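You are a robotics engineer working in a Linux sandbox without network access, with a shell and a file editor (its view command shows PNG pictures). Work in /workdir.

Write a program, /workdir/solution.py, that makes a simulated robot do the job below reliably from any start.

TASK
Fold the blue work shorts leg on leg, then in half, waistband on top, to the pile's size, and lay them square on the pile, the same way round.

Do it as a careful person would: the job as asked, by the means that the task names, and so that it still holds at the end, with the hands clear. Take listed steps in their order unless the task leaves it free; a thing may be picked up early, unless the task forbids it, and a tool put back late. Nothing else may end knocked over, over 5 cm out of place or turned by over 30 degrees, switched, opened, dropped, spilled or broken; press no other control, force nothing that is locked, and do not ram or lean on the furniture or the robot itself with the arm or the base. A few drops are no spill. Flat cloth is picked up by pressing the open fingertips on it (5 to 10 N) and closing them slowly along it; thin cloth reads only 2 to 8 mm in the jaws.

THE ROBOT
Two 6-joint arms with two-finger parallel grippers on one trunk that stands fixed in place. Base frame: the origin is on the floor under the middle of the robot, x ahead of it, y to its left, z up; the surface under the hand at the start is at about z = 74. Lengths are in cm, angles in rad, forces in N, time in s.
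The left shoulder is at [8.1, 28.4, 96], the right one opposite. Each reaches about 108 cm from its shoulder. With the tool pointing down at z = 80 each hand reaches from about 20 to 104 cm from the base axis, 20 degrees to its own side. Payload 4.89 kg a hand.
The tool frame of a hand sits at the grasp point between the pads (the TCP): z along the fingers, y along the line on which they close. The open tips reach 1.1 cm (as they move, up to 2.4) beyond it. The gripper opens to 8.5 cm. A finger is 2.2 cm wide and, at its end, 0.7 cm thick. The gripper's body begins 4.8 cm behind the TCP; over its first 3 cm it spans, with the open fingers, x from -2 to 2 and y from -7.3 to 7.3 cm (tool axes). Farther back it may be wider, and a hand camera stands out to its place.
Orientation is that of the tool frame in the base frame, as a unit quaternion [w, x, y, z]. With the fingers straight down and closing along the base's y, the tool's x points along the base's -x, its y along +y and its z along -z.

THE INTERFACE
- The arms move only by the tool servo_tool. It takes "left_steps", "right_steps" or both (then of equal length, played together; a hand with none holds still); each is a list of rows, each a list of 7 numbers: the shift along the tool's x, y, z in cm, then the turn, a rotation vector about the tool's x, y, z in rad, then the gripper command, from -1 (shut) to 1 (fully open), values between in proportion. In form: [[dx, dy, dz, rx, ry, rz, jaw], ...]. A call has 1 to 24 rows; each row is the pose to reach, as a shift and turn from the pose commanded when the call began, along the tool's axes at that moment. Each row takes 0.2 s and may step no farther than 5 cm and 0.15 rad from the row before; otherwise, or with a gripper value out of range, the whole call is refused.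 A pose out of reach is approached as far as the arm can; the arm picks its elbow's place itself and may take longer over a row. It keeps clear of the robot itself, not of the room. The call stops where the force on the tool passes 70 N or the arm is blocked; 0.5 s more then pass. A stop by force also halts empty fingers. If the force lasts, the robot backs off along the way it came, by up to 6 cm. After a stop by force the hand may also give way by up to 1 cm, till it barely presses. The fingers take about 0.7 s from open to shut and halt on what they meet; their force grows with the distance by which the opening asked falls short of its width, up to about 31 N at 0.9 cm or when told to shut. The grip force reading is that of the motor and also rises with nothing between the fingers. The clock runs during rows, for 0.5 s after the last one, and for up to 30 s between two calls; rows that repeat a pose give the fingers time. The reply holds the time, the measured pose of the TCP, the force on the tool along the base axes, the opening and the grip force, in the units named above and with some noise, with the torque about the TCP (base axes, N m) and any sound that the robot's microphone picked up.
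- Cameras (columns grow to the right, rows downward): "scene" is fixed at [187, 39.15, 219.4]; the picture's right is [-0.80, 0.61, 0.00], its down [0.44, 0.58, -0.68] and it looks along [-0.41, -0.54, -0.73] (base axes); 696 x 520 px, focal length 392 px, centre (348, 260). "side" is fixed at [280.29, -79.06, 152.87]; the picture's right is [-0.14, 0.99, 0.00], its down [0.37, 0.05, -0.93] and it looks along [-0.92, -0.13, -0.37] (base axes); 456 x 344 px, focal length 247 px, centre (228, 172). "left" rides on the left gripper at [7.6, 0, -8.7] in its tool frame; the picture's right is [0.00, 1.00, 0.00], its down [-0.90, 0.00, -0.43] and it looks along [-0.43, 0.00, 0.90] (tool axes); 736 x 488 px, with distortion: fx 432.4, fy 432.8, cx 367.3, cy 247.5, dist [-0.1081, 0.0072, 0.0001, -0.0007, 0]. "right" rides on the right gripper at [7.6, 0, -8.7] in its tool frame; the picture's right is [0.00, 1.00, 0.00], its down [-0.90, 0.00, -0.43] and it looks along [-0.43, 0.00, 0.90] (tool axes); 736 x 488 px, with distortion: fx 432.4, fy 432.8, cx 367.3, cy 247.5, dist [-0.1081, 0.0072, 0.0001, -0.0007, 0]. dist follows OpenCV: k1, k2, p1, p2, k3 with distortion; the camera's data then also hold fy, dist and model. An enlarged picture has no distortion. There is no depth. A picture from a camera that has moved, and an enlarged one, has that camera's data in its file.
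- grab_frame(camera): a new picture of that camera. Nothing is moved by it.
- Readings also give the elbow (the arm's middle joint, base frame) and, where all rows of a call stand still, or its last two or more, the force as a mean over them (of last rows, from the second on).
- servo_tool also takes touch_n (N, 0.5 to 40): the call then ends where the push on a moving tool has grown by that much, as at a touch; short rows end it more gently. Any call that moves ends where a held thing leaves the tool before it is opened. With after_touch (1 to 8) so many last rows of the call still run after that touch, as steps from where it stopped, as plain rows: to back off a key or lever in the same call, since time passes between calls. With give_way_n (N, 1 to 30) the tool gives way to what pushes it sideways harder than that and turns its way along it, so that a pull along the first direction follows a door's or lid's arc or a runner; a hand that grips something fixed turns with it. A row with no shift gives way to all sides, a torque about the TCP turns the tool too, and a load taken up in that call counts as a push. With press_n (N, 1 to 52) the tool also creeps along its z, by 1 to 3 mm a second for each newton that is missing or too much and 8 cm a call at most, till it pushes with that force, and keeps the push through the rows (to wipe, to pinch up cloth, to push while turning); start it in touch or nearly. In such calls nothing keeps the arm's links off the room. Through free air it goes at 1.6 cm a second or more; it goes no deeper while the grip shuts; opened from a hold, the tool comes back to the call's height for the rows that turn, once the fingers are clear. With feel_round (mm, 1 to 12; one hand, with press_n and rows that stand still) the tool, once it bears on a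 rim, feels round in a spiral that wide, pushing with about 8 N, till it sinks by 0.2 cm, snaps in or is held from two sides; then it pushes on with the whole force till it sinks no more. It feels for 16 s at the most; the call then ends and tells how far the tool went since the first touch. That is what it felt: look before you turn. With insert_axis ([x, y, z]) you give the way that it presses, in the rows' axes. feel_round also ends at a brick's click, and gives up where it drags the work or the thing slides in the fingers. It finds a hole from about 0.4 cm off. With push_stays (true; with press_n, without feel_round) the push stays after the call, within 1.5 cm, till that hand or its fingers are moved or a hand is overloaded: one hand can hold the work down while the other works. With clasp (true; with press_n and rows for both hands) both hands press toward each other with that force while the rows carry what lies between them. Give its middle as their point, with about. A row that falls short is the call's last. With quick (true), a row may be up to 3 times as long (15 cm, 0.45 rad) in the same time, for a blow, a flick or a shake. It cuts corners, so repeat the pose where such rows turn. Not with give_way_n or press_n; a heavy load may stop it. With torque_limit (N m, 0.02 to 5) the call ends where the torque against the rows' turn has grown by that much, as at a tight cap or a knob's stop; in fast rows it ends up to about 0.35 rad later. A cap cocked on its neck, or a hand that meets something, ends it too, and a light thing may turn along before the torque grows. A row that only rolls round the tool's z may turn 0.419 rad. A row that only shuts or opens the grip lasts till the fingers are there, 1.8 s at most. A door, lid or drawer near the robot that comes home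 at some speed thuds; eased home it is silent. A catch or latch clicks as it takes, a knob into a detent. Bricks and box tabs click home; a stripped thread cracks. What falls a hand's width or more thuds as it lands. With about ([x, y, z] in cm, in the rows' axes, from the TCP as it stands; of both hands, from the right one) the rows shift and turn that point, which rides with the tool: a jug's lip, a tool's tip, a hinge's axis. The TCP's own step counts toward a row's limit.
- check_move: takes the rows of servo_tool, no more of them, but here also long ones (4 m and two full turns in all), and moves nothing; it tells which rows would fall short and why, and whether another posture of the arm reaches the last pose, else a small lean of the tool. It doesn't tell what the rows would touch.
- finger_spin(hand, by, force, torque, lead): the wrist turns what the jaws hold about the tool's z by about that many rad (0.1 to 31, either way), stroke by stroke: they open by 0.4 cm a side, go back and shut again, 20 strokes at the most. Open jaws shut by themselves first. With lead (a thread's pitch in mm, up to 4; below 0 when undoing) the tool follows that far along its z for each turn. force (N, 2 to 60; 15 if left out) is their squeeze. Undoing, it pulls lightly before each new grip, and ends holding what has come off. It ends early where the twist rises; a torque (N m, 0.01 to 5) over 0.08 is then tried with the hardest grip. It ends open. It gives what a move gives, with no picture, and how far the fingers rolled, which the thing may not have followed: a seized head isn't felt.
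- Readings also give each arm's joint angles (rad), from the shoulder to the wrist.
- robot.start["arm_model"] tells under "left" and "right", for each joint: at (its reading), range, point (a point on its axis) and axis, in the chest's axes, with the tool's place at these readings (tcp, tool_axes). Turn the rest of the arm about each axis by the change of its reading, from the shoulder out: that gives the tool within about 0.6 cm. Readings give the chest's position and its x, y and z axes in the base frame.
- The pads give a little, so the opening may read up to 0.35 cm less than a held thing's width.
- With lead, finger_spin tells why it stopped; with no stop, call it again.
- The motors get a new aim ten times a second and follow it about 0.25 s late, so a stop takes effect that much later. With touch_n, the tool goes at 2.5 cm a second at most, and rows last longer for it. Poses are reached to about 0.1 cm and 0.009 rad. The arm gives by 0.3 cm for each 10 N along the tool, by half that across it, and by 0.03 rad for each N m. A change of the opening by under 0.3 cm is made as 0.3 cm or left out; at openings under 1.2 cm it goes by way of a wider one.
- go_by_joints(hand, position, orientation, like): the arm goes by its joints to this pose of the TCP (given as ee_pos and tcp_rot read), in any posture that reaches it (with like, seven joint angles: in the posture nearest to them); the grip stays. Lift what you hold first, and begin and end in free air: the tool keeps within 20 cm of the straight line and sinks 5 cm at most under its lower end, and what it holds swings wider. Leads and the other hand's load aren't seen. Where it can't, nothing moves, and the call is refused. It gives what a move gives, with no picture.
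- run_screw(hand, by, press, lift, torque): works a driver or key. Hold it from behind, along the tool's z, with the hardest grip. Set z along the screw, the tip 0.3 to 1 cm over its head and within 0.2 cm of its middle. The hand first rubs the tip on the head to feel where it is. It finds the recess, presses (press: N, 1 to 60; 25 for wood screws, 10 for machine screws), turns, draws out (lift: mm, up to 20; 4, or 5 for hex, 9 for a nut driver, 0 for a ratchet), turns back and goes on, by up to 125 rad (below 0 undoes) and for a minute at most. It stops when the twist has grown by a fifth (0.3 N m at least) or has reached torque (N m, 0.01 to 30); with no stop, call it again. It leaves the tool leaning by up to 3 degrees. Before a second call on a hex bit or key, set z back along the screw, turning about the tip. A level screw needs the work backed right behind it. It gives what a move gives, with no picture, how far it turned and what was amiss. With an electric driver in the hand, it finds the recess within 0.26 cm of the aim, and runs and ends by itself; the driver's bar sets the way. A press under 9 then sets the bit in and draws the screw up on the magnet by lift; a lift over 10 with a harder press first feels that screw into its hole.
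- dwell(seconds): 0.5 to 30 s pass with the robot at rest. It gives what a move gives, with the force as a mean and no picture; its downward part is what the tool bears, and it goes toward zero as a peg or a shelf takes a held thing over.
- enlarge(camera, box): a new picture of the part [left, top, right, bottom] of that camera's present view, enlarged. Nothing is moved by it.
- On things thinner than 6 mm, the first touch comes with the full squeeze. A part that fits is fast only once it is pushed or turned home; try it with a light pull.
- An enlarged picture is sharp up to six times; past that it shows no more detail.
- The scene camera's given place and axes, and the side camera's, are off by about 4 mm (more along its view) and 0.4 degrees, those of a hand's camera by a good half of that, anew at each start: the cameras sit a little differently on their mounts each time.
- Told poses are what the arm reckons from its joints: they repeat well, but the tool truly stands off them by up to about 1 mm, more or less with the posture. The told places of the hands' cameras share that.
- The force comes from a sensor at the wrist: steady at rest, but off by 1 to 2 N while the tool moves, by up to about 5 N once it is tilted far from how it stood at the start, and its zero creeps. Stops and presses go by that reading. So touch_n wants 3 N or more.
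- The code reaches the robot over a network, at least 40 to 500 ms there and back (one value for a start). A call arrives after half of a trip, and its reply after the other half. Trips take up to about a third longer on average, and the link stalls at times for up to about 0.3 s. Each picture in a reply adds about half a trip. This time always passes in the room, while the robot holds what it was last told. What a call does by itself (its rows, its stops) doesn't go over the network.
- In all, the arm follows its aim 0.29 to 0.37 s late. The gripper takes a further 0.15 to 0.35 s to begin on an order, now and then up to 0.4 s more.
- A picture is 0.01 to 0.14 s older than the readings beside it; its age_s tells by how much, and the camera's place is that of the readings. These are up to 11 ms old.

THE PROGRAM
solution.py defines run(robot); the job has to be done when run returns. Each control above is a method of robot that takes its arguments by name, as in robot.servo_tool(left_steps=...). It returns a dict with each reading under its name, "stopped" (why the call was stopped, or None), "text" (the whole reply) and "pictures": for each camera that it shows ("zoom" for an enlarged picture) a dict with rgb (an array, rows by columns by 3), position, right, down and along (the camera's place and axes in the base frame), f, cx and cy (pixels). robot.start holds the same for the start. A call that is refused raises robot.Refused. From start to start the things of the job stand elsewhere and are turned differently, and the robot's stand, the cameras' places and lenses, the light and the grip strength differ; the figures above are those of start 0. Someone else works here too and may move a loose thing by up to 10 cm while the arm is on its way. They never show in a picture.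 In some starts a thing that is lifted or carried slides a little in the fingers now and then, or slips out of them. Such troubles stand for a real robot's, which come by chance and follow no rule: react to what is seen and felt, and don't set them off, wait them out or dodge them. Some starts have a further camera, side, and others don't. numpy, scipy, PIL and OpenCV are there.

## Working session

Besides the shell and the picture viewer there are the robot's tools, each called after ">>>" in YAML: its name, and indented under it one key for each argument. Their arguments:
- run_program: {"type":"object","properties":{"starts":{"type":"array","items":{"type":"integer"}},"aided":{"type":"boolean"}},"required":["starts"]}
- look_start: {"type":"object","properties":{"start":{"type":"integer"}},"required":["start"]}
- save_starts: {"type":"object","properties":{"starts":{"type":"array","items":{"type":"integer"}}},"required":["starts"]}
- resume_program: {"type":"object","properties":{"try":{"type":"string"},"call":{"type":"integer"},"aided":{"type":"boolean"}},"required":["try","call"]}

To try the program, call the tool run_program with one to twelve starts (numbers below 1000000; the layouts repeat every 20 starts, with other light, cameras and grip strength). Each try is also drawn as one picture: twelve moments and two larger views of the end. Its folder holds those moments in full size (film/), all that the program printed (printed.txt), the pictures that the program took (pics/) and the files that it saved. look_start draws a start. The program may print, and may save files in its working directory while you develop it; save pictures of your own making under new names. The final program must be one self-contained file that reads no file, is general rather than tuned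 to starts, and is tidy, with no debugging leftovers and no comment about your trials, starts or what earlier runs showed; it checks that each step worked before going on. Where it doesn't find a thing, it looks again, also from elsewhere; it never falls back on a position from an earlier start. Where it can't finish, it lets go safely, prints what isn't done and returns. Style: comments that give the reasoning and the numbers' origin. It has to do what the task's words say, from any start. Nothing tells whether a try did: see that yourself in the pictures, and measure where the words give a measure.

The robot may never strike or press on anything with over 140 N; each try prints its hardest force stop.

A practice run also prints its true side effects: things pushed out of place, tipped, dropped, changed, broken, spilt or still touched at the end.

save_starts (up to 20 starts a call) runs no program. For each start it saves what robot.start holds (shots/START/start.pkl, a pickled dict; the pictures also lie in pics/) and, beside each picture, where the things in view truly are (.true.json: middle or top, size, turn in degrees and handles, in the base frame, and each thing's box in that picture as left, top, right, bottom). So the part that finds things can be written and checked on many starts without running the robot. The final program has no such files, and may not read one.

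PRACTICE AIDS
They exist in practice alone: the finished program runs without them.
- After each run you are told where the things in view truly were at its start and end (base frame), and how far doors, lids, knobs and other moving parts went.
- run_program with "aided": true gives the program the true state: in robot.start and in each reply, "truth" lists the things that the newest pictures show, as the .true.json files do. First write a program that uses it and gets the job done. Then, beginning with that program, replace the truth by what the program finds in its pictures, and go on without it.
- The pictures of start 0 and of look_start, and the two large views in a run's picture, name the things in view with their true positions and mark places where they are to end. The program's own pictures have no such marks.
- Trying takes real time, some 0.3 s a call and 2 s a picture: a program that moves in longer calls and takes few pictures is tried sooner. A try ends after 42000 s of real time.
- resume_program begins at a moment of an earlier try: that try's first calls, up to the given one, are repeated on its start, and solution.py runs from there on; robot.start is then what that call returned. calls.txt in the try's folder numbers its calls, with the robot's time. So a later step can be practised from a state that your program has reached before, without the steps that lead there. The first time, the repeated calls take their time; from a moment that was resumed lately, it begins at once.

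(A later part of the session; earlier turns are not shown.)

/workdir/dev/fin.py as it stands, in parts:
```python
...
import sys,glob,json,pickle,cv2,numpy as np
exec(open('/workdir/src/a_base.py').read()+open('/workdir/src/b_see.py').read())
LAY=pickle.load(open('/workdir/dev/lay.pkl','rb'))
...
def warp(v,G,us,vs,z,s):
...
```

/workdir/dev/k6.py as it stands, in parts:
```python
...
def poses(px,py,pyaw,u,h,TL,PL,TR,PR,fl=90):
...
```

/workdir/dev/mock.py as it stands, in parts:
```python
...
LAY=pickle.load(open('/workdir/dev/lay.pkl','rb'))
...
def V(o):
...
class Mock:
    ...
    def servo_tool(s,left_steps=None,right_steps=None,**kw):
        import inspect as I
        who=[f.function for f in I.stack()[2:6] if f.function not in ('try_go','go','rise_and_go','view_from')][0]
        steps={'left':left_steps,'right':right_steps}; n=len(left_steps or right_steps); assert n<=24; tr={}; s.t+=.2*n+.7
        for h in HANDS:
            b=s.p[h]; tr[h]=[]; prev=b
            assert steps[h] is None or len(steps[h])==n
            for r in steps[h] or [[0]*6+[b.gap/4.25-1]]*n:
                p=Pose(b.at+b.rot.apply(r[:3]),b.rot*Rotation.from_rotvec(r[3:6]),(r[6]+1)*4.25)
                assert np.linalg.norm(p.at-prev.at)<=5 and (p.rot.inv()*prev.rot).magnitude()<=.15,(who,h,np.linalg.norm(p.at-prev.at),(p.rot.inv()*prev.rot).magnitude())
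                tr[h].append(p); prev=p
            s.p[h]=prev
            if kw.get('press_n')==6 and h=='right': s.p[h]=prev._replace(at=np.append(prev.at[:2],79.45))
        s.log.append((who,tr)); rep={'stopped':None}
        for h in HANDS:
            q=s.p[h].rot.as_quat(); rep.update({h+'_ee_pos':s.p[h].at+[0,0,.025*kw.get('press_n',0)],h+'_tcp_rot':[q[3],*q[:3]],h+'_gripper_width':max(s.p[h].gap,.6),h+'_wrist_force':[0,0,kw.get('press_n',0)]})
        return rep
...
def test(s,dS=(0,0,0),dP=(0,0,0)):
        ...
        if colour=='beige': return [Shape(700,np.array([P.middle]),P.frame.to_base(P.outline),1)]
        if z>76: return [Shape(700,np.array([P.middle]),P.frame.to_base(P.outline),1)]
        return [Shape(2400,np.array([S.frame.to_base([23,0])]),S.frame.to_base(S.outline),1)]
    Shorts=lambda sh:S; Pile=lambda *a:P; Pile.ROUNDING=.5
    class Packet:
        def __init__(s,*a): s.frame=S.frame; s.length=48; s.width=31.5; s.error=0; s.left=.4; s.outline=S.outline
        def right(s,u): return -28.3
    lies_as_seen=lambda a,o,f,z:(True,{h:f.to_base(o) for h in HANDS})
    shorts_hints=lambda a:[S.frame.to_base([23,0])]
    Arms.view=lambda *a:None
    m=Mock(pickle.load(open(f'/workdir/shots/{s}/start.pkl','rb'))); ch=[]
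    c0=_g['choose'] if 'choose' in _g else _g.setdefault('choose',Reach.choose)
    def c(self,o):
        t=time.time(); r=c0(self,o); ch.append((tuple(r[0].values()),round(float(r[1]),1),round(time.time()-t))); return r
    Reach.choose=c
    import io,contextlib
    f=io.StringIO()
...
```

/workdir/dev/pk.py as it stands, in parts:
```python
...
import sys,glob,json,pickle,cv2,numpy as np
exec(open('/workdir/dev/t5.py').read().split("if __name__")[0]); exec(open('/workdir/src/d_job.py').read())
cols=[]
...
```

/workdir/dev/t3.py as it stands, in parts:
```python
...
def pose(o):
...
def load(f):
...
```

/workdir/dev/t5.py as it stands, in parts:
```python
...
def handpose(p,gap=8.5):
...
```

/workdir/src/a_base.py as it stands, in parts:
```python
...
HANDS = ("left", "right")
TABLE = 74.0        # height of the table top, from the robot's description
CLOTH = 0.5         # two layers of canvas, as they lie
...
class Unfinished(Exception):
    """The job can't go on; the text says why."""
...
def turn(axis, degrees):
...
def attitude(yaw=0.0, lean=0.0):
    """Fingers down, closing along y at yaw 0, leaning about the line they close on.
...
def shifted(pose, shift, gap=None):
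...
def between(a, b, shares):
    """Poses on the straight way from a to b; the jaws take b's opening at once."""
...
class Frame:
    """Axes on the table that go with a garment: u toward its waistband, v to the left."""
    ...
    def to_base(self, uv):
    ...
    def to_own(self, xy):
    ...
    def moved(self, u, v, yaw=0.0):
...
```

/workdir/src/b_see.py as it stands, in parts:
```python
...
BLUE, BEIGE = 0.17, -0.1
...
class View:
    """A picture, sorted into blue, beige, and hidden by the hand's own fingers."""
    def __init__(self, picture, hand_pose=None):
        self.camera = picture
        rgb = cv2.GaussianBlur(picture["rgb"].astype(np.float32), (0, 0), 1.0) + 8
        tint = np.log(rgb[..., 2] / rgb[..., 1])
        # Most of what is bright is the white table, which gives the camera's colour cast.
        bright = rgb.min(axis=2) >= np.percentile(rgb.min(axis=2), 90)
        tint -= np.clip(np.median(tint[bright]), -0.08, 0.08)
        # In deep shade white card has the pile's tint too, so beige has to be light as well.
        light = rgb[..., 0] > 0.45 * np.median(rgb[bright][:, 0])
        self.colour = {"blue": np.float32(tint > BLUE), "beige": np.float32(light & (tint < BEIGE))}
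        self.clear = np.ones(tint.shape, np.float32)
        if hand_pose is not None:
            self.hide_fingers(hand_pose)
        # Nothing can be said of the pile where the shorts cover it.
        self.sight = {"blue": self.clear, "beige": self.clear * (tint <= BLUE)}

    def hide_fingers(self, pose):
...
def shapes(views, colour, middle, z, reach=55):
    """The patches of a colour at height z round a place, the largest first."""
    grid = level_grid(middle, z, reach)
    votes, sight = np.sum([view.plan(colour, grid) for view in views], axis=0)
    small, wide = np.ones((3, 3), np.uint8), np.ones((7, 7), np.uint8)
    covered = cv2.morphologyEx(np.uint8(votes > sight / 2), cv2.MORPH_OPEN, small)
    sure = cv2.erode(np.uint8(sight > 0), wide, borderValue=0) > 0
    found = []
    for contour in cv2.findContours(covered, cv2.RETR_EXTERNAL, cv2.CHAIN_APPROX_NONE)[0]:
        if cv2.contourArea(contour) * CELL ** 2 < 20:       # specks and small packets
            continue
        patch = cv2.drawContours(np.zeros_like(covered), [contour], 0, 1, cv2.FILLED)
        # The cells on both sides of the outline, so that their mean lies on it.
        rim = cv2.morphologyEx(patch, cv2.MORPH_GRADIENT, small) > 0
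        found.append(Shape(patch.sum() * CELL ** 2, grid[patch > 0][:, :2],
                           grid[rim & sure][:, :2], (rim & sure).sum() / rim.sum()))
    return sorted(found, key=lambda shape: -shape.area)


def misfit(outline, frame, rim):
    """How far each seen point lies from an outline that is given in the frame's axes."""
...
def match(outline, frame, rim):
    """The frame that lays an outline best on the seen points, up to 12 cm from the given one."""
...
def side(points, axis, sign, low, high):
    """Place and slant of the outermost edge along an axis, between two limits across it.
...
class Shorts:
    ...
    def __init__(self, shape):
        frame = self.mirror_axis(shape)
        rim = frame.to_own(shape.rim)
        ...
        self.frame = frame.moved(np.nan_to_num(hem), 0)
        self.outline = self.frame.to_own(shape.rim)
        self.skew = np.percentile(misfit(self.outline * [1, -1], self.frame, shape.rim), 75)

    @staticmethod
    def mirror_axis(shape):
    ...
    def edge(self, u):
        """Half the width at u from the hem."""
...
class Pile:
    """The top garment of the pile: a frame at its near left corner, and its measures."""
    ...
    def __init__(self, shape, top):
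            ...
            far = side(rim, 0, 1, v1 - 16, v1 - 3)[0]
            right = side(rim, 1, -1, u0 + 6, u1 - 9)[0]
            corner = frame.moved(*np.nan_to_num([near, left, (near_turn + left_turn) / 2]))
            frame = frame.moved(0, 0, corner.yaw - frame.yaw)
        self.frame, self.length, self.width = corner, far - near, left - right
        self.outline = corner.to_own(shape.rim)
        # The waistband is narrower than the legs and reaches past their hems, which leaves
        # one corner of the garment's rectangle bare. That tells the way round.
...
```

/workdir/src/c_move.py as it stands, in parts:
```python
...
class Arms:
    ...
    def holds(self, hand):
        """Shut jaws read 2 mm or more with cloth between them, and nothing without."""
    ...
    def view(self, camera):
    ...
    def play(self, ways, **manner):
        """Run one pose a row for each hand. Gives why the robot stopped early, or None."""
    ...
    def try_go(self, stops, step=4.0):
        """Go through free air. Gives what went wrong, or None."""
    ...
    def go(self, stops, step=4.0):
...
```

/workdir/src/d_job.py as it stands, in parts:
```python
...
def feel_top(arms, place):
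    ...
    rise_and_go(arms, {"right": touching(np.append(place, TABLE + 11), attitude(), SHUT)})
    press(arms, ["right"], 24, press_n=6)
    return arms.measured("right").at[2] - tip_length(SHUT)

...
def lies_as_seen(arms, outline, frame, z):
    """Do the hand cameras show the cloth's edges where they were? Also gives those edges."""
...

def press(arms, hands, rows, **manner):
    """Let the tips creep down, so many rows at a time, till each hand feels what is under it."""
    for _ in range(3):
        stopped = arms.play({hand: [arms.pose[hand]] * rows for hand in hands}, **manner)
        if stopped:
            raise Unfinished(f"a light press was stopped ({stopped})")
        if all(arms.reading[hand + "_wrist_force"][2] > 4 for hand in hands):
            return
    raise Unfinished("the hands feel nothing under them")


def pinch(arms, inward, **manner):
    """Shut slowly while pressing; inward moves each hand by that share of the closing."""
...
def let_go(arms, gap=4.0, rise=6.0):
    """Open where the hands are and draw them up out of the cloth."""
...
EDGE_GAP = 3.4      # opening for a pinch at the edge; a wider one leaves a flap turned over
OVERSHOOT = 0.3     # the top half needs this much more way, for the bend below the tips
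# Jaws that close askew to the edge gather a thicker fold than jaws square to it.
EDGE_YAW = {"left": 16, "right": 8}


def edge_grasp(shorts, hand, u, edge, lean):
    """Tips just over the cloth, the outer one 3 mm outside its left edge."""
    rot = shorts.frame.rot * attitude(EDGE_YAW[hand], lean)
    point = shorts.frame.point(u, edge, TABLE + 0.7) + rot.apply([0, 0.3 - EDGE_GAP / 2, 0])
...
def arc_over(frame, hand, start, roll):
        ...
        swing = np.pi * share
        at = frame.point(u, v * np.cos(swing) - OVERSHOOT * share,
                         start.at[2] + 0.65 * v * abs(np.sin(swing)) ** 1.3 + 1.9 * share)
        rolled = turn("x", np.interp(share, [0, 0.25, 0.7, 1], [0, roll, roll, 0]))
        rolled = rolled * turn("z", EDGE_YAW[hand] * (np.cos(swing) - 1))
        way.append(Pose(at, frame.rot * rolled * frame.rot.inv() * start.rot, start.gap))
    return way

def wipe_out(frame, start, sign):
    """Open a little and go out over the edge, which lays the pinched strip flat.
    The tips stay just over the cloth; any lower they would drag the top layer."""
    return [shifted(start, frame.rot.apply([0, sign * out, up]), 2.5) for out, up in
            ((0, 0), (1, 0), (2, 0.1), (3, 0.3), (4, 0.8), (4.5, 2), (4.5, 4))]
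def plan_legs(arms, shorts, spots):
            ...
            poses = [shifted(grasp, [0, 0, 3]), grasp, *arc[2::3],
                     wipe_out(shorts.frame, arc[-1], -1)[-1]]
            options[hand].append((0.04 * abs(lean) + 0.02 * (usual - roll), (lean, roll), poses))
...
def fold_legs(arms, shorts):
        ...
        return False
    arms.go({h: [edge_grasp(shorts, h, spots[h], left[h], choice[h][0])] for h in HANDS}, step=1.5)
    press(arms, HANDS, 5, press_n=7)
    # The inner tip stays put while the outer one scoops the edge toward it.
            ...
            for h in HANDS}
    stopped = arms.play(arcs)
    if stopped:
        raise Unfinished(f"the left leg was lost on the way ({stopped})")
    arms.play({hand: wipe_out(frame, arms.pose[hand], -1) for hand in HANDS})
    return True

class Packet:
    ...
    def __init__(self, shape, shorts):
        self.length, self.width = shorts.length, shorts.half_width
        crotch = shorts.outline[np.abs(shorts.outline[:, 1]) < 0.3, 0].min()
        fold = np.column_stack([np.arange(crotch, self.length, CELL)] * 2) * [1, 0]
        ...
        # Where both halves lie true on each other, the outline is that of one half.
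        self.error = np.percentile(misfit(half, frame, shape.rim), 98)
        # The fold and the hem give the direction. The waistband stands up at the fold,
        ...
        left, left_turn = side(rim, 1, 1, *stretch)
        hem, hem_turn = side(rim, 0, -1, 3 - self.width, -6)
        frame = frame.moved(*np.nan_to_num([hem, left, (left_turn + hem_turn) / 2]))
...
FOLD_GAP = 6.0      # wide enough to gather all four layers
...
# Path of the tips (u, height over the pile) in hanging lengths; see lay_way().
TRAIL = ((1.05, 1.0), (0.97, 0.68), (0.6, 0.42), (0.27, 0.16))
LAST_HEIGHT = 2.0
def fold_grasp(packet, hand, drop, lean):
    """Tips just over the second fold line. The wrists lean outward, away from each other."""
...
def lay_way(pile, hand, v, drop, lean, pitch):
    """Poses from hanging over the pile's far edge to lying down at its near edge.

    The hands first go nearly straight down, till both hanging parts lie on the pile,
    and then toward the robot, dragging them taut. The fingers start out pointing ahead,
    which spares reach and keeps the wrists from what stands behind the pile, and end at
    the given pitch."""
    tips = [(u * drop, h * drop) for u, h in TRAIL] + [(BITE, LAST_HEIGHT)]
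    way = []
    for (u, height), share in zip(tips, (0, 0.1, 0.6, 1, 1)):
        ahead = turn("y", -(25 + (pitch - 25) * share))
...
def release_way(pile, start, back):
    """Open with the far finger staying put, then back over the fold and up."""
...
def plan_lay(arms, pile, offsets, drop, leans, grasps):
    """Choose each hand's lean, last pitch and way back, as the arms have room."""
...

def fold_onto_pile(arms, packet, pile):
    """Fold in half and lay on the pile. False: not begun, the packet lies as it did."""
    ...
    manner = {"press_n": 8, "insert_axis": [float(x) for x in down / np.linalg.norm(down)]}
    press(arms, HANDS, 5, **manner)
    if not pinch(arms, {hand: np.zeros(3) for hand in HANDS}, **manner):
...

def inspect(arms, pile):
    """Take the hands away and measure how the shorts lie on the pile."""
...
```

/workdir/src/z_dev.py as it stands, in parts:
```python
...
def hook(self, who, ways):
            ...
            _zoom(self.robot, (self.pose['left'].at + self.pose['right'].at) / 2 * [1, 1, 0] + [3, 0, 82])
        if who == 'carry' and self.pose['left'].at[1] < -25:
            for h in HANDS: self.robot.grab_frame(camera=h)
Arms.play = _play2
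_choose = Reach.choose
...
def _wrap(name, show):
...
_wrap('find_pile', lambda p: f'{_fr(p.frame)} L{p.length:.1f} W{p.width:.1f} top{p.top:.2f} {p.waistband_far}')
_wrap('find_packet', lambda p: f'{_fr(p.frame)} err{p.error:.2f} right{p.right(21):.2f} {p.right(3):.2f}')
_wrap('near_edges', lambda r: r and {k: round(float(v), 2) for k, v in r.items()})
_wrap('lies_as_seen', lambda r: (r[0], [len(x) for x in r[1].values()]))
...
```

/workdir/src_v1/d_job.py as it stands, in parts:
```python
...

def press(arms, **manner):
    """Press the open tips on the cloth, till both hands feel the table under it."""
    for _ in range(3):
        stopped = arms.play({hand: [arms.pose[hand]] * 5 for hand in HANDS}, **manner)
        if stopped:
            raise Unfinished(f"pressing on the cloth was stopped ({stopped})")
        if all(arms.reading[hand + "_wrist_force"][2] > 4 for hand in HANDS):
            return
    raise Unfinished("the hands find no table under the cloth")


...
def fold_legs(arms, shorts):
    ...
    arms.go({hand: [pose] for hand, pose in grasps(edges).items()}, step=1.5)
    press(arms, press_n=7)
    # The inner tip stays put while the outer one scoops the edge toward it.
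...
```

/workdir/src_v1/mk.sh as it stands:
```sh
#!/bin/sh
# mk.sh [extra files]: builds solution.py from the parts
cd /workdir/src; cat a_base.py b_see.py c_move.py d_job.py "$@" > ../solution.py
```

View /workdir/dev/a.png

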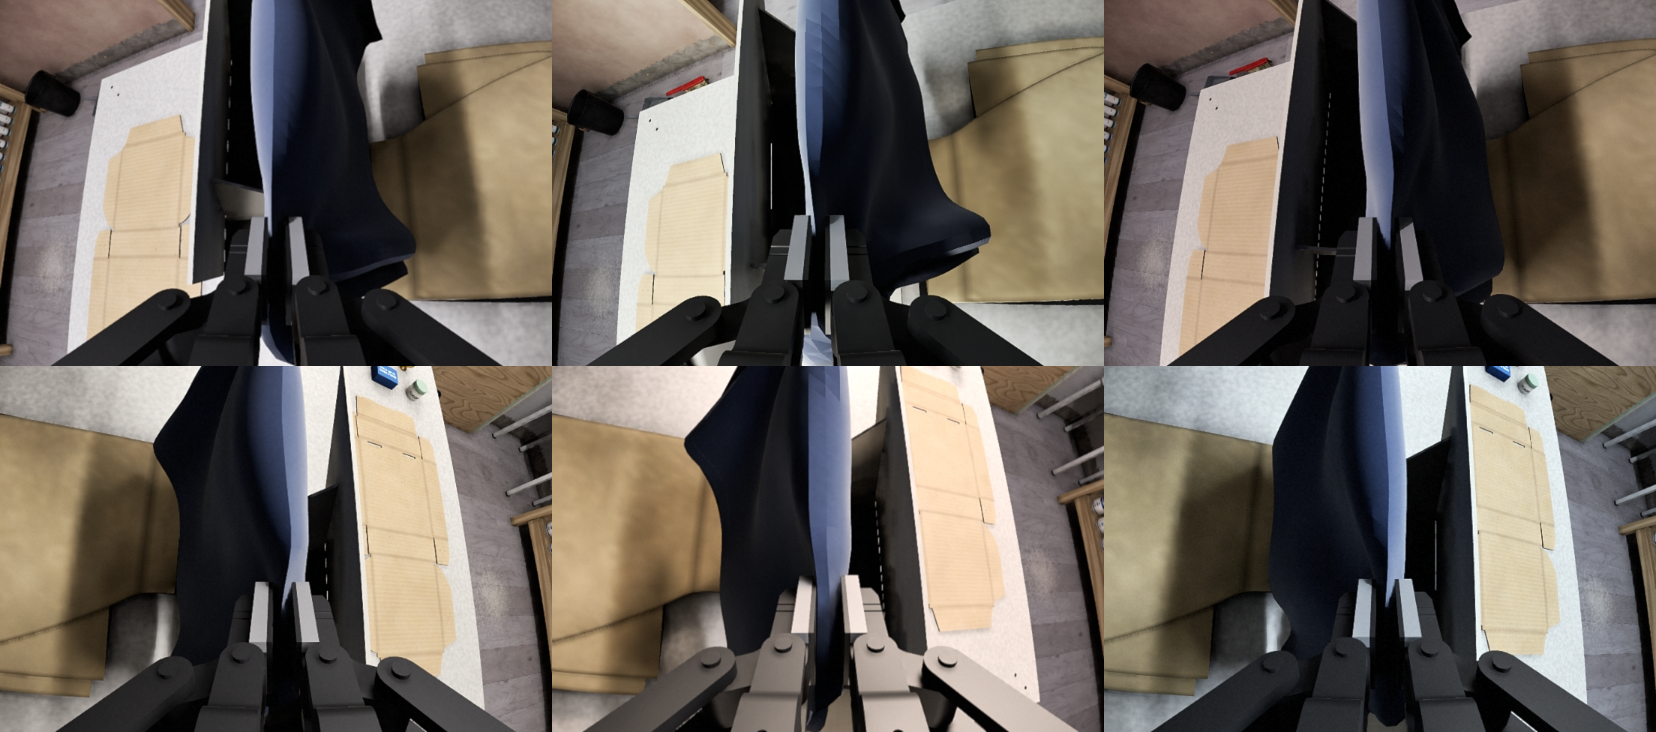

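```bash
cd /workdir && python3 - <<'E'
def sub(f,a,b):
    s=open(f).read(); assert s.count(a)==1,(f,a,s.count(a)); open(f,'w').write(s.replace(a,b))
B='src/b_see.py'; C='src/c_move.py'; D='src/d_job.py'
sub(B,'''    covered = cv2.morphologyEx(np.uint8(votes > sight / 2), cv2.MORPH_OPEN, small)
''','''    covered = cv2.morphologyEx(np.uint8(votes > sight / 2), cv2.MORPH_OPEN, small)
    covered = cv2.morphologyEx(covered, cv2.MORPH_CLOSE, wide)      # the sheen along creases
''')
sub(B,'''            right = side(rim, 1, -1, u0 + 6, u1 - 9)[0]
''','')
sub(B,'''        self.frame, self.length, self.width = corner, far - near, left - right
        self.outline = corner.to_own(shape.rim)
''','''        self.frame, self.outline = corner, corner.to_own(shape.rim)
        self.length, self.width = far - near, -np.percentile(self.outline[:, 1], 0.5)
''')
sub(D,'''    press(arms, ["right"], 24, press_n=6)
''','''    # At 1.25 cm/s the arm's lag of 0.35 s adds about 12 N to the touch.
    way = [shifted(arms.pose["right"], [0, 0, -down]) for down in np.arange(0.25, 11, 0.25)]
    arms.play({"right": way}, touch_n=4)
''')
sub(D,'''def press(arms, hands, rows, **manner):
    """Let the tips creep down, so many rows at a time, till each hand feels what is under it."""
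    for _ in range(3):
        stopped = arms.play({hand: [arms.pose[hand]] * rows for hand in hands}, **manner)
        if stopped:
            raise Unfinished(f"a light press was stopped ({stopped})")
        if all(arms.reading[hand + "_wrist_force"][2] > 4 for hand in hands):
            return
    raise Unfinished("the hands feel nothing under them")
''','''def press(arms, **manner):
    """Press the open tips on the cloth, till both hands feel the table under it."""
    for _ in range(8):
        stopped = arms.play({hand: [arms.pose[hand]] * 5 for hand in HANDS}, **manner)
        if stopped:
            raise Unfinished(f"pressing on the cloth was stopped ({stopped})")
        if all(arms.reading[hand + "_wrist_force"][2] > 4.5 for hand in HANDS):
            return
    raise Unfinished("the hands feel no table under the cloth")
''')
sub(D,'press(arms, HANDS, 5, press_n=7)','press(arms, press_n=7)')
sub(D,'press(arms, HANDS, 5, **manner)','press(arms, **manner)')
sub(D,'''OVERSHOOT = 0.3     # the top half needs this much more way, for the bend below the tips
# Jaws that close askew to the edge gather a thicker fold than jaws square to it.
EDGE_YAW = {"left": 16, "right": 8}
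''','''# The leg needs a little more way, for the bend below the tips. At the waist the thick
# centre fold takes up as much.
OVERSHOOT = {"left": -0.2, "right": 0.5}
''')
sub(D,'''def edge_grasp(shorts, hand, u, edge, lean):''','''def edge_grasp(shorts, u, edge, lean):''')
sub(D,'attitude(EDGE_YAW[hand], lean)','attitude(0, lean)')
s=open(D).read().replace('edge_grasp(shorts, hand, ','edge_grasp(shorts, ').replace('edge_grasp(shorts, h, ','edge_grasp(shorts, '); open(D,'w').write(s)
sub(D,'OVERSHOOT * share','OVERSHOOT[hand] * share')
sub(D,'''        rolled = rolled * turn("z", EDGE_YAW[hand] * (np.cos(swing) - 1))
''','')
sub(D,'''def wipe_out(frame, start, sign):''','''def wipe_out(frame, start):''')
sub(D,'[0, sign * out, up]','[0, -out, up]')
sub(D,'wipe_out(shorts.frame, arc[-1], -1)[-1]]','wipe_out(shorts.frame, arc[-1])[-1]]')
sub(D,'''    stopped = arms.play(arcs)
    if stopped:
        raise Unfinished(f"the left leg was lost on the way ({stopped})")
    arms.play({hand: wipe_out(frame, arms.pose[hand], -1) for hand in HANDS})
''','''    if arms.play(arcs):
        # A hand has lost the cloth or was held up. What is loose falls to the side that it
        # is on, so that decides whether the hands go on or take the rest back.
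        row = np.argmin([np.linalg.norm(p.at - arms.pose["right"].at) for p in arcs["right"]])
        if row < len(arcs["right"]) / 2:
            arms.go({hand: arc[row::-1] for hand, arc in arcs.items()}, step=4.9)
            let_go(arms, EDGE_GAP, 4)
            return False
        arms.go({hand: arc[row:] for hand, arc in arcs.items()}, step=4.9)
    arms.play({hand: wipe_out(frame, arms.pose[hand]) for hand in HANDS})
''')
sub(D,'''self.error = np.percentile(misfit(half, frame, shape.rim), 98)''','''self.error = np.percentile(misfit(half, frame, shape.rim), 95)''')
sub(D,'''        self.length, self.width = shorts.length, shorts.half_width
''','''        self.length = shorts.length
''')
sub(D,'''side(rim, 0, -1, 3 - self.width, -6)''','''side(rim, 0, -1, 3 - shorts.half_width, -6)''')
sub(D,'''        self.outline = self.frame.to_own(shape.rim)

    def right''','''        self.outline = self.frame.to_own(shape.rim)
        self.width = -np.percentile(self.outline[:, 1], 0.5)

    def right''')
s=open(D).read()
a=s.index('def fold_onto_pile')
s=s[:a]+'''def pile_moved(arms, pile):
    """Look past the hanging shorts at the pile. If it lies elsewhere now, take that over."""
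    views = [arms.view(hand) for hand in HANDS]
    found = shapes(views, "beige", pile.middle, pile.top - Pile.ROUNDING, 28)
    shape = min(found, key=lambda s: np.linalg.norm(s.cells - pile.middle, axis=1).min(), default=None)
    if shape is None or len(shape.rim) < 100:
        return False
    frame = match(pile.outline, pile.frame, shape.rim)
    # Shadows add false edges, so it is the share of edges that fit that counts.
    before, now = (np.mean(misfit(pile.outline, f, shape.rim) < 0.9) for f in (pile.frame, frame))
    if now < max(0.5, before + 0.25):
        return False
    pile.middle, pile.frame = frame.to_base(pile.frame.to_own(pile.middle)), frame
    return True


def pinch_fold_line(arms, packet, grasp):
    """Pinch all layers at the given poses. False: the packet has moved, or wasn't caught."""
    arms.go({hand: [shifted(pose, [0, 0, 12])] for hand, pose in grasp.items()})
    if not lies_as_seen(arms, packet.outline, packet.frame, TABLE + 2 * CLOTH)[0]:
        return False
    arms.go({hand: [shifted(pose, [0, 0, 3]), pose] for hand, pose in grasp.items()}, step=3)
    # The hands lean, but are to press straight down; one axis has to serve for both.
    down = np.mean([pose.rot.inv().apply([0, 0, -1]) for pose in grasp.values()], axis=0)
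    manner = {"press_n": 8, "insert_axis": [float(x) for x in down / np.linalg.norm(down)]}
    press(arms, **manner)
    if pinch(arms, {hand: np.zeros(3) for hand in HANDS}, **manner):
        return True
    let_go(arms, FOLD_GAP)
    return False


def fold_onto_pile(arms, packet, pile):
    """Fold in half and lay on the pile. False: not done, the packet is on the table again."""
    drop = pile.length - 0.7        # the round of the fold adds about that much
    shift = (packet.width - pile.width) / 2     # middle on middle
    offsets = {hand: fold_grasp(packet, hand, drop, 40)[1] + shift for hand in HANDS}

    def grasps(hand, lean):
        grasp = fold_grasp(packet, hand, drop, lean)[0]
        return [grasp, shifted(grasp, [0, 0, drop])]

    def ways():
        return {h: lay_way(pile, h, offsets[h], drop, *choice[h][:2]) for h in HANDS}

    def carry(stops, step):
        return not arms.try_go(stops, step) and all(arms.holds(hand) for hand in HANDS)

    def carry_to_pile():
        # Easing in and out keeps the hanging ends from swinging.
        ease = (1 - np.cos(np.linspace(0, np.pi, 21)[1:])) / 2
        return carry({h: between(arms.pose[h], way[0], ease) for h, way in ways().items()}, 4.8)

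    choice = plan_lay(arms, pile, offsets, drop, {"left": (40, 50), "right": (40, 30)}, grasps)
    if not pinch_fold_line(arms, packet, {h: grasps(h, choice[h][0])[0] for h in HANDS}):
        return False
    low = {hand: shifted(arms.pose[hand], [0, 0, 2]) for hand in HANDS}
    high = {h: shifted(low[h], [0, 0, way[0].at[2] - low[h].at[2]]) for h, way in ways().items()}
    carried = carry({hand: [low[hand], high[hand]] for hand in HANDS}, 3) and carry_to_pile()
    if carried and pile_moved(arms, pile):
        choice = plan_lay(arms, pile, offsets, drop, {h: choice[h][:1] for h in HANDS}, lambda *_: [])
        carried = carry_to_pile()
    if not carried:     # back the way it came
        arms.go({h: [shifted(high[h], [0, 0, arms.pose[h].at[2] - high[h].at[2]]), low[h]]
                 for h in HANDS}, step=3)
        let_go(arms, FOLD_GAP)
        return False
    # From here on the pile bears the shorts, so the way is gone to its end even after a slip.
    for stop in range(1, len(TRAIL) + 1):
        rest = {hand: way[stop:] for hand, way in ways().items()}
        if carry(rest, 1.9) or True:
            break
    arms.play({hand: release_way(pile, arms.pose[hand], choice[hand][2]) for hand in HANDS})
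    return True


'''+s[s.index('def inspect'):]
open(D,'w').write(s)
sub(D,'''    # From here on the pile bears the shorts, so the way is gone to its end even after a slip.
    for stop in range(1, len(TRAIL) + 1):
        rest = {hand: way[stop:] for hand, way in ways().items()}
        if carry(rest, 1.9) or True:
            break
''','''    if not carry({hand: way[1:] for hand, way in ways().items()}, 1.9):
        # The pile bears the shorts by now, so even after a slip they are best laid right down.
        arms.go({hand: way[-1:] for hand, way in ways().items()}, step=1.9)
''')
sub('src/z_dev.py',"""        if who == 'carry' and self.pose['left'].at[1] < -25:
            for h in HANDS: self.robot.grab_frame(camera=h)
""","")
sub('src/z_dev.py',"_wrap('near_edges'","_wrap('pile_moved', lambda r: r)\n_wrap('near_edges'")
sub('src/z_dev.py',"right{p.right(21):.2f} {p.right(3):.2f}","right{p.right(21):.2f} W{p.width:.2f}")
sub('dev/mock.py',"if kw.get('press_n')==6 and h=='right'","if kw.get('touch_n')==4 and h=='right'")
sub('dev/mock.py',"rep={'stopped':None}","rep={'stopped':'touch' if kw.get('touch_n') else None}")
sub('dev/mock.py',"s.width=31.5","s.width=30.4")
E
cat > dev/t6.py <<'E'
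exec(open('/workdir/dev/t5.py').read().split("if __name__")[0]); exec(open('/workdir/src/d_job.py').read())
import copy,time
for d in sorted(sum((glob.glob(f'/workdir/runs/{a}*') for a in sys.argv[1:]),[])):
    n=int(d.split('start')[-1]); T=LAY[n%20]; G=Frame(*T[3:]); V={}
    for h in HANDS:
        ps=[load(f) for f in sorted(glob.glob(d+f'/pics/*_{h}.png'))]
        c=[p for p in ps if 100<handpose(p).at[2]<109 and handpose(p).at[1]<-25 and abs(p['right'][0])>.6]
        if c: V[h]=View(c[0],handpose(c[0],.7))
    if len(V)<2: continue
    ps=[load(f) for f in sorted(glob.glob(d+f'/pics/*_right.png'))][3:5]
    s=[s for s in shapes([View(p,handpose(p)) for p in ps],'beige',T[3:5],76.55,30) if s.area<1100][0]; P0=Pile(s,77.05)
    class A: view=staticmethod(V.get)
    print(n,f'L{P0.length:.1f} W{P0.width:.1f}',end=' ')
    for dd in ((0,0,0),(1.5,0,0),(3,0,0),(-3,0,0),(0,2,0),(0,-3,0),(7,7,0),(-7,7,5),(6,-8,-5),(-9,0,0)):
        P=copy.copy(P0); P.frame=P0.frame.moved(*dd); P.middle=P.frame.to_base(P0.frame.to_own(P0.middle)); r=pile_moved(A,P)
        print('M' if r else '-',f'{np.linalg.norm(P.middle-P0.middle):.1f}/{P.frame.yaw-P0.frame.yaw:.1f}',end=' | ')
    print()
E
python3 dev/t6.py 010; python3 dev/pk.py 010; python3 dev/mock.py 1 16 5
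```

```text
42 L27.2 W30.7 - 0.0/0.0 | - 1.5/0.0 | - 3.0/0.0 | - 3.0/0.0 | - 2.0/0.0 | - 3.0/0.0 | - 9.9/0.0 | - 10.0/5.0 | - 10.2/-5.0 | - 9.0/0.0 | 
46 L27.3 W30.7 - 0.0/0.0 | - 1.5/0.0 | - 3.0/0.0 | - 3.0/0.0 | - 2.0/0.0 | - 3.0/0.0 | - 9.9/0.0 | - 10.0/5.0 | M 14.8/-0.3 | - 9.0/0.0 | 
56 L27.1 W30.5 - 0.0/0.0 | - 1.5/0.0 | - 3.0/0.0 | - 3.0/0.0 | M 6.0/1.3 | M 6.4/4.2 | M 6.1/2.6 | M 6.2/3.4 | M 6.3/3.6 | - 9.0/0.0 | 
58 L27.2 W30.5 M 3.3/0.1 | M 3.5/1.0 | M 3.3/0.4 | - 3.0/0.0 | M 3.5/1.0 | M 3.5/0.3 | M 3.4/0.5 | M 3.6/2.3 | M 3.4/1.0 | M 3.4/-0.1 | 
10 seen 1.00 err 1.14 [ 0.26 -1.17] 0.15
42 seen 1.00 err 0.97 [ 0.32 -1.04] 0.39
46 seen 1.00 err 0.59 [ 0.68 -1.63] 0.2
56 seen 1.00 err 0.92 [ 0.67 -1.24] 0.26
58 seen 1.00 err 0.89 [ 0.45 -1.59] 0.61
1 t82 [(((0, 20), (16, 35)), 2.2, 0), (((40, -20, 0), (40, 25, 4)), 1.0, 1)] {} []
16 t82 [(((0, 20), (16, 35)), 2.2, 0), (((40, -20, 0), (40, 25, 4)), 0.7, 1)] {'fold_onto_pile:x': 0.7} []
5 t81 [(((-16, 20), (-8, 35)), 2.5, 0), (((50, 10, 4), (40, 25, 4)), 2.0, 0)] {} []
```

```bash
cd /workdir && cat > dev/t7.py <<'E'
exec(open('/workdir/dev/t5.py').read().split("if __name__")[0]); exec(open('/workdir/src/d_job.py').read())
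cols=[]
for d in sorted(sum((glob.glob(f'/workdir/runs/{a}*') for a in sys.argv[1:]),[])):
    n=int(d.split('start')[-1]); T=LAY[n%20]; G=Frame(*T[3:]); V={}
    for h in HANDS:
        ps=[load(f) for f in sorted(glob.glob(d+f'/pics/*_{h}.png'))]
        c=[p for p in ps if 100<handpose(p).at[2]<109 and handpose(p).at[1]<-25 and abs(p['right'][0])>.6]
        if c: V[h]=View(c[0],handpose(c[0],.7))
    if len(V)<2: continue
    row=[]
    for v in V.values():
        row.append(warp(v,G,(-22,28),(-25,25),76.55,4))
        im=v.camera['rgb']; im[v.colour['beige']>0,2]=0; im[v.colour['beige']>0,0]=255; im[v.sight['beige']==0]=(0,120,0)
        row.append(warp(v,G,(-22,28),(-25,25),76.55,4))
    cols.append(np.hstack(row))
cv2.imwrite('/workdir/dev/a.png',cv2.resize(np.vstack(cols),None,fx=1.4,fy=1.4))
E
python3 dev/t7.py 010
```

```text
(no output)
```

View /workdir/dev/a.png

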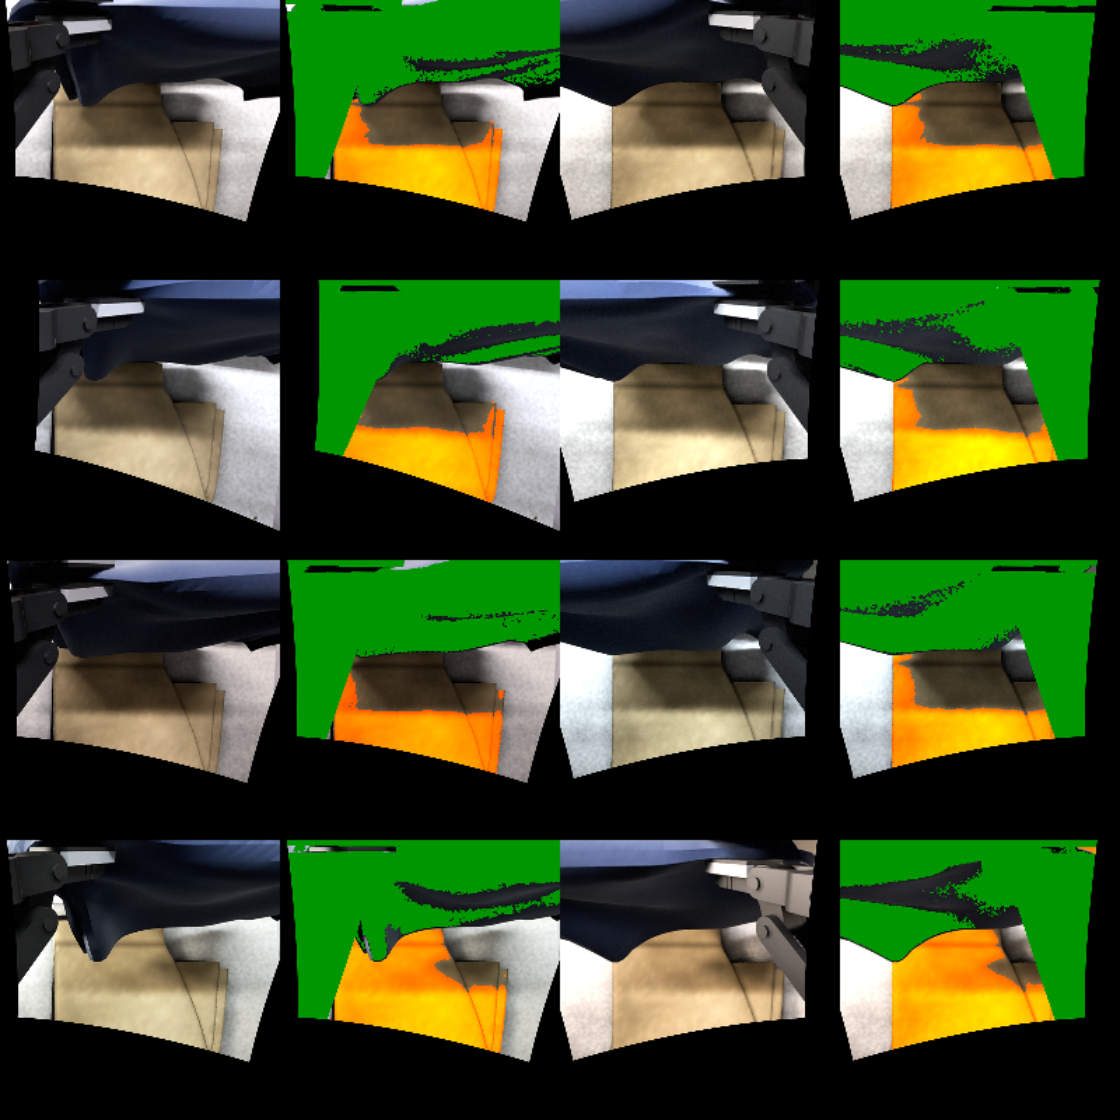

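```bash
cd /workdir && python3 - <<'E'
def sub(f,a,b):
    s=open(f).read(); assert s.count(a)==1,(f,a,s.count(a)); open(f,'w').write(s.replace(a,b))
B='src/b_see.py'; D='src/d_job.py'
sub(B,'''        light = rgb[..., 0] > 0.45 * np.median(rgb[bright][:, 0])
        self.colour = {"blue": np.float32(tint > BLUE), "beige": np.float32(light & (tint < BEIGE))}
''','''        light = rgb[..., 0] / np.median(rgb[bright][:, 0])
        self.colour = {"blue": np.float32(tint > BLUE),
                       "beige": np.float32((tint < BEIGE) & (light > 0.45)),
                       "shaded beige": np.float32(tint < BEIGE)}
''')
sub(B,'''        self.sight = {"blue": self.clear, "beige": self.clear * (tint <= BLUE)}
''','''        self.sight = {"blue": self.clear, "beige": self.clear * (tint <= BLUE),
                      "shaded beige": self.clear * (tint <= BLUE) * (light > 0.2)}
''')
sub(D,'found = shapes(views, "beige", pile.middle, pile.top - Pile.ROUNDING, 28)','found = shapes(views, "shaded beige", pile.middle, pile.top - Pile.ROUNDING, 28)')
E
sed -i "s/\['beige'\]/['shaded beige']/g" dev/t7.py; python3 dev/t7.py 010; python3 dev/t6.py 010
```

```text
42 L27.2 W30.7 - 0.0/0.0 | - 1.5/0.0 | - 3.0/0.0 | - 3.0/0.0 | M 0.4/-0.4 | M 0.1/-0.1 | M 0.6/-0.8 | M 0.4/0.2 | M 0.9/-2.3 | M 0.3/0.1 | 
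46 L27.3 W30.7 - 0.0/0.0 | - 1.5/0.0 | - 3.0/0.0 | - 3.0/0.0 | M 0.7/-0.7 | M 0.4/-0.4 | M 0.7/-0.8 | M 0.6/-0.8 | M 0.7/-1.6 | M 0.5/-0.0 | 
56 L27.1 W30.5 - 0.0/0.0 | - 1.5/0.0 | - 3.0/0.0 | - 3.0/0.0 | M 0.2/0.2 | M 0.0/0.0 | M 0.3/-0.4 | M 0.3/1.4 | M 0.3/-1.1 | M 0.1/-0.3 | 
58 L27.2 W30.5 - 0.0/0.0 | - 1.5/0.0 | - 3.0/0.0 | M 0.5/-0.1 | M 0.5/-0.3 | M 0.5/-0.1 | M 0.7/-0.6 | M 0.3/0.3 | M 0.6/-0.6 | M 0.8/-0.3 | 
```

View /workdir/dev/a.png

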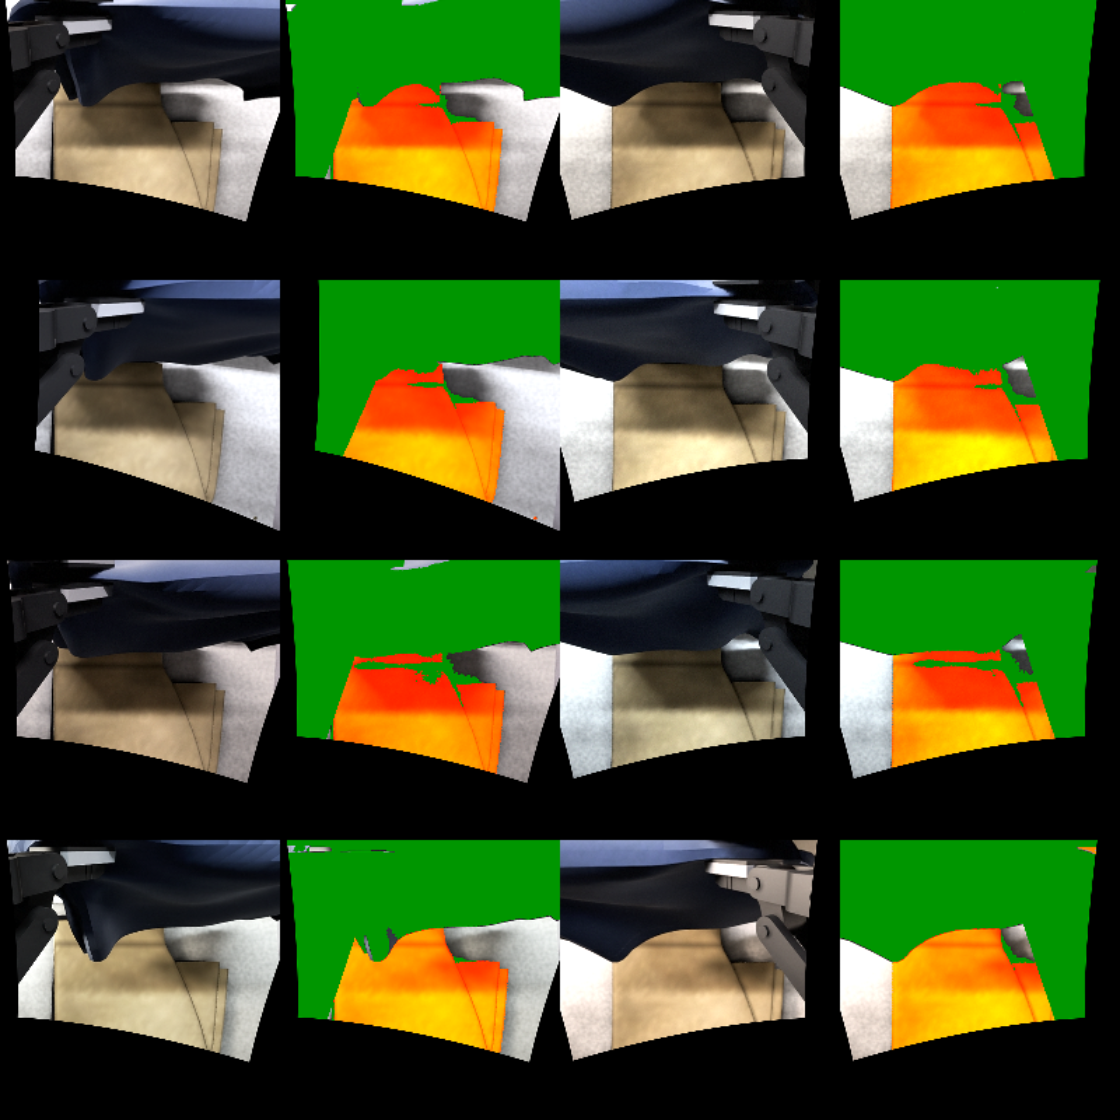

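```bash
cd /workdir && python3 - <<'E'
def sub(f,a,b):
    s=open(f).read(); assert s.count(a)==1,(f,a,s.count(a)); open(f,'w').write(s.replace(a,b))
D='src/d_job.py'
sub(D,'TRAIL = ((1.05, 1.0),','TRAIL = ((0.6, 1.0), (1.05, 1.0),')
sub(D,'zip(tips, (0, 0.1, 0.6, 1, 1))','zip(tips, (0, 0, 0.1, 0.6, 1, 1))')
sub(D,'''    """Poses from hanging over the pile's far edge to lying down at its near edge.

    The hands first go nearly straight down, till both hanging parts lie on the pile,
    and then toward the robot, dragging them taut. The fingers start out pointing ahead,
    which spares reach and keeps the wrists from what stands behind the pile, and end at
    the given pitch."""''','''    """Poses from hanging over the pile to lying down at its near edge.

    From the first one the cameras see the pile. The second is over its far edge; there
    the hands go nearly straight down, till both hanging parts lie on the pile, and then
    toward the robot, dragging them taut. The fingers start out pointing ahead, which
    spares reach and keeps the wrists from what stands behind the pile, and end at the
    given pitch."""''')
sub(D,'''    def carry_to_pile():
        # Easing in and out keeps the hanging ends from swinging.
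        ease = (1 - np.cos(np.linspace(0, np.pi, 21)[1:])) / 2
        return carry({h: between(arms.pose[h], way[0], ease) for h, way in ways().items()}, 4.8)
''','''    def glide_to(stop, rows):
        # Easing in and out keeps the hanging ends from swinging.
        ease = (1 - np.cos(np.linspace(0, np.pi, rows + 1)[1:])) / 2
        return carry({h: between(arms.pose[h], way[stop], ease) for h, way in ways().items()}, 4.8)
''')
sub(D,'''3) and carry_to_pile()''','''3) and glide_to(0, 20)''')
sub(D,'''        carried = carry_to_pile()
    if not carried:     # back the way it came
''','''    if not (carried and glide_to(1, 10)):       # back to where it was picked up
''')
sub(D,'{hand: way[1:] for hand, way in ways().items()}','{hand: way[2:] for hand, way in ways().items()}')
sub(D,'if now < max(0.5, before + 0.25):','if now < max(0.6, before + 0.15):')
sub('dev/mock.py',"    shorts_hints=lambda a:","    globals()['pile_moved']=lambda *a:False\n    shorts_hints=lambda a:")
E
python3 dev/mock.py 0 1 2 3 4 5 6 7 8 9 > /tmp/m1 2>&1 & python3 dev/mock.py 10 11 12 13 14 15 16 17 18 19 > /tmp/m2 2>&1; wait; cat /tmp/m1 /tmp/m2; src/mk.sh z_dev.py && python3 -c "import solution"
```

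```text
0 t84 [(((0, 20), (-8, 35)), 1.3, 0), (((50, 25, 4), (40, 25, 4)), 2.5, 0)] {'fold_legs:x': 0.2} []
1 t85 [(((0, 20), (16, 35)), 2.2, 0), (((40, -20, 0), (40, 25, 4)), 1.0, 1)] {} []
2 t84 [(((0, 20), (16, 35)), 2.2, 0), (((40, -5, 0), (40, 25, 4)), 2.4, 1)] {} []
3 t85 [(((0, 20), (8, 35)), 2.5, 0), (((40, 10, 0), (40, 25, 4)), 1.8, 1)] {} []
4 t85 [(((0, 20), (8, 35)), 2.5, 0), (((40, -5, 4), (40, 25, 4)), 2.5, 0)] {} []
5 t84 [(((-16, 20), (-8, 35)), 2.5, 0), (((50, 10, 4), (40, 25, 4)), 2.0, 0)] {} []
6 t84 [(((0, 20), (8, 35)), 1.4, 1), (((50, -5, 0), (40, 25, 4)), 1.7, 1)] {} []
7 t84 [(((0, 20), (8, 35)), 2.5, 0), (((40, 10, 4), (40, 25, 4)), 2.5, 0)] {} []
8 t84 [(((0, 20), (16, 35)), 2.2, 0), (((40, -20, 0), (40, 25, 4)), 1.8, 1)] {} []
9 t85 [(((0, 20), (16, 35)), 2.5, 0), (((50, -5, 0), (40, 25, 4)), 2.5, 1)] {} []
10 t85 [(((8, 20), (16, 35)), 2.3, 0), (((40, -20, 0), (40, 25, 4)), 2.0, 1)] {} []
11 t85 [(((0, 20), (16, 35)), 2.5, 0), (((40, -20, 4), (40, 25, 4)), 2.5, 1)] {} []
12 t85 [(((0, 20), (16, 35)), 2.2, 0), (((40, -20, 0), (40, 25, 4)), 1.1, 1)] {} []
13 t85 [(((0, 20), (16, 35)), 2.2, 0), (((40, -20, 4), (40, 25, 4)), 2.5, 1)] {} []
14 t84 [(((0, 20), (16, 35)), 2.5, 0), (((40, -5, 0), (40, 25, 4)), 2.5, 1)] {} []
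15 t84 [(((0, 20), (-8, 35)), 0.5, 0), (((50, 25, 4), (40, 25, 4)), 2.5, 0)] {'fold_legs:r': 0.5} []
16 t85 [(((0, 20), (16, 35)), 2.2, 0), (((40, -20, 0), (40, 25, 4)), 0.7, 1)] {'fold_onto_pile:x': 0.7} []
17 t84 [(((0, 20), (8, 35)), 2.1, 0), (((50, -5, 0), (40, 25, 4)), 2.4, 1)] {} []
18 t84 [(((0, 20), (8, 35)), 2.3, 0), (((50, -5, 4), (40, 25, 4)), 2.2, 1)] {} []
19 t84 [(((0, 20), (16, 35)), 2.2, 0), (((40, -20, 0), (40, 25, 4)), 0.8, 1)] {} []
```

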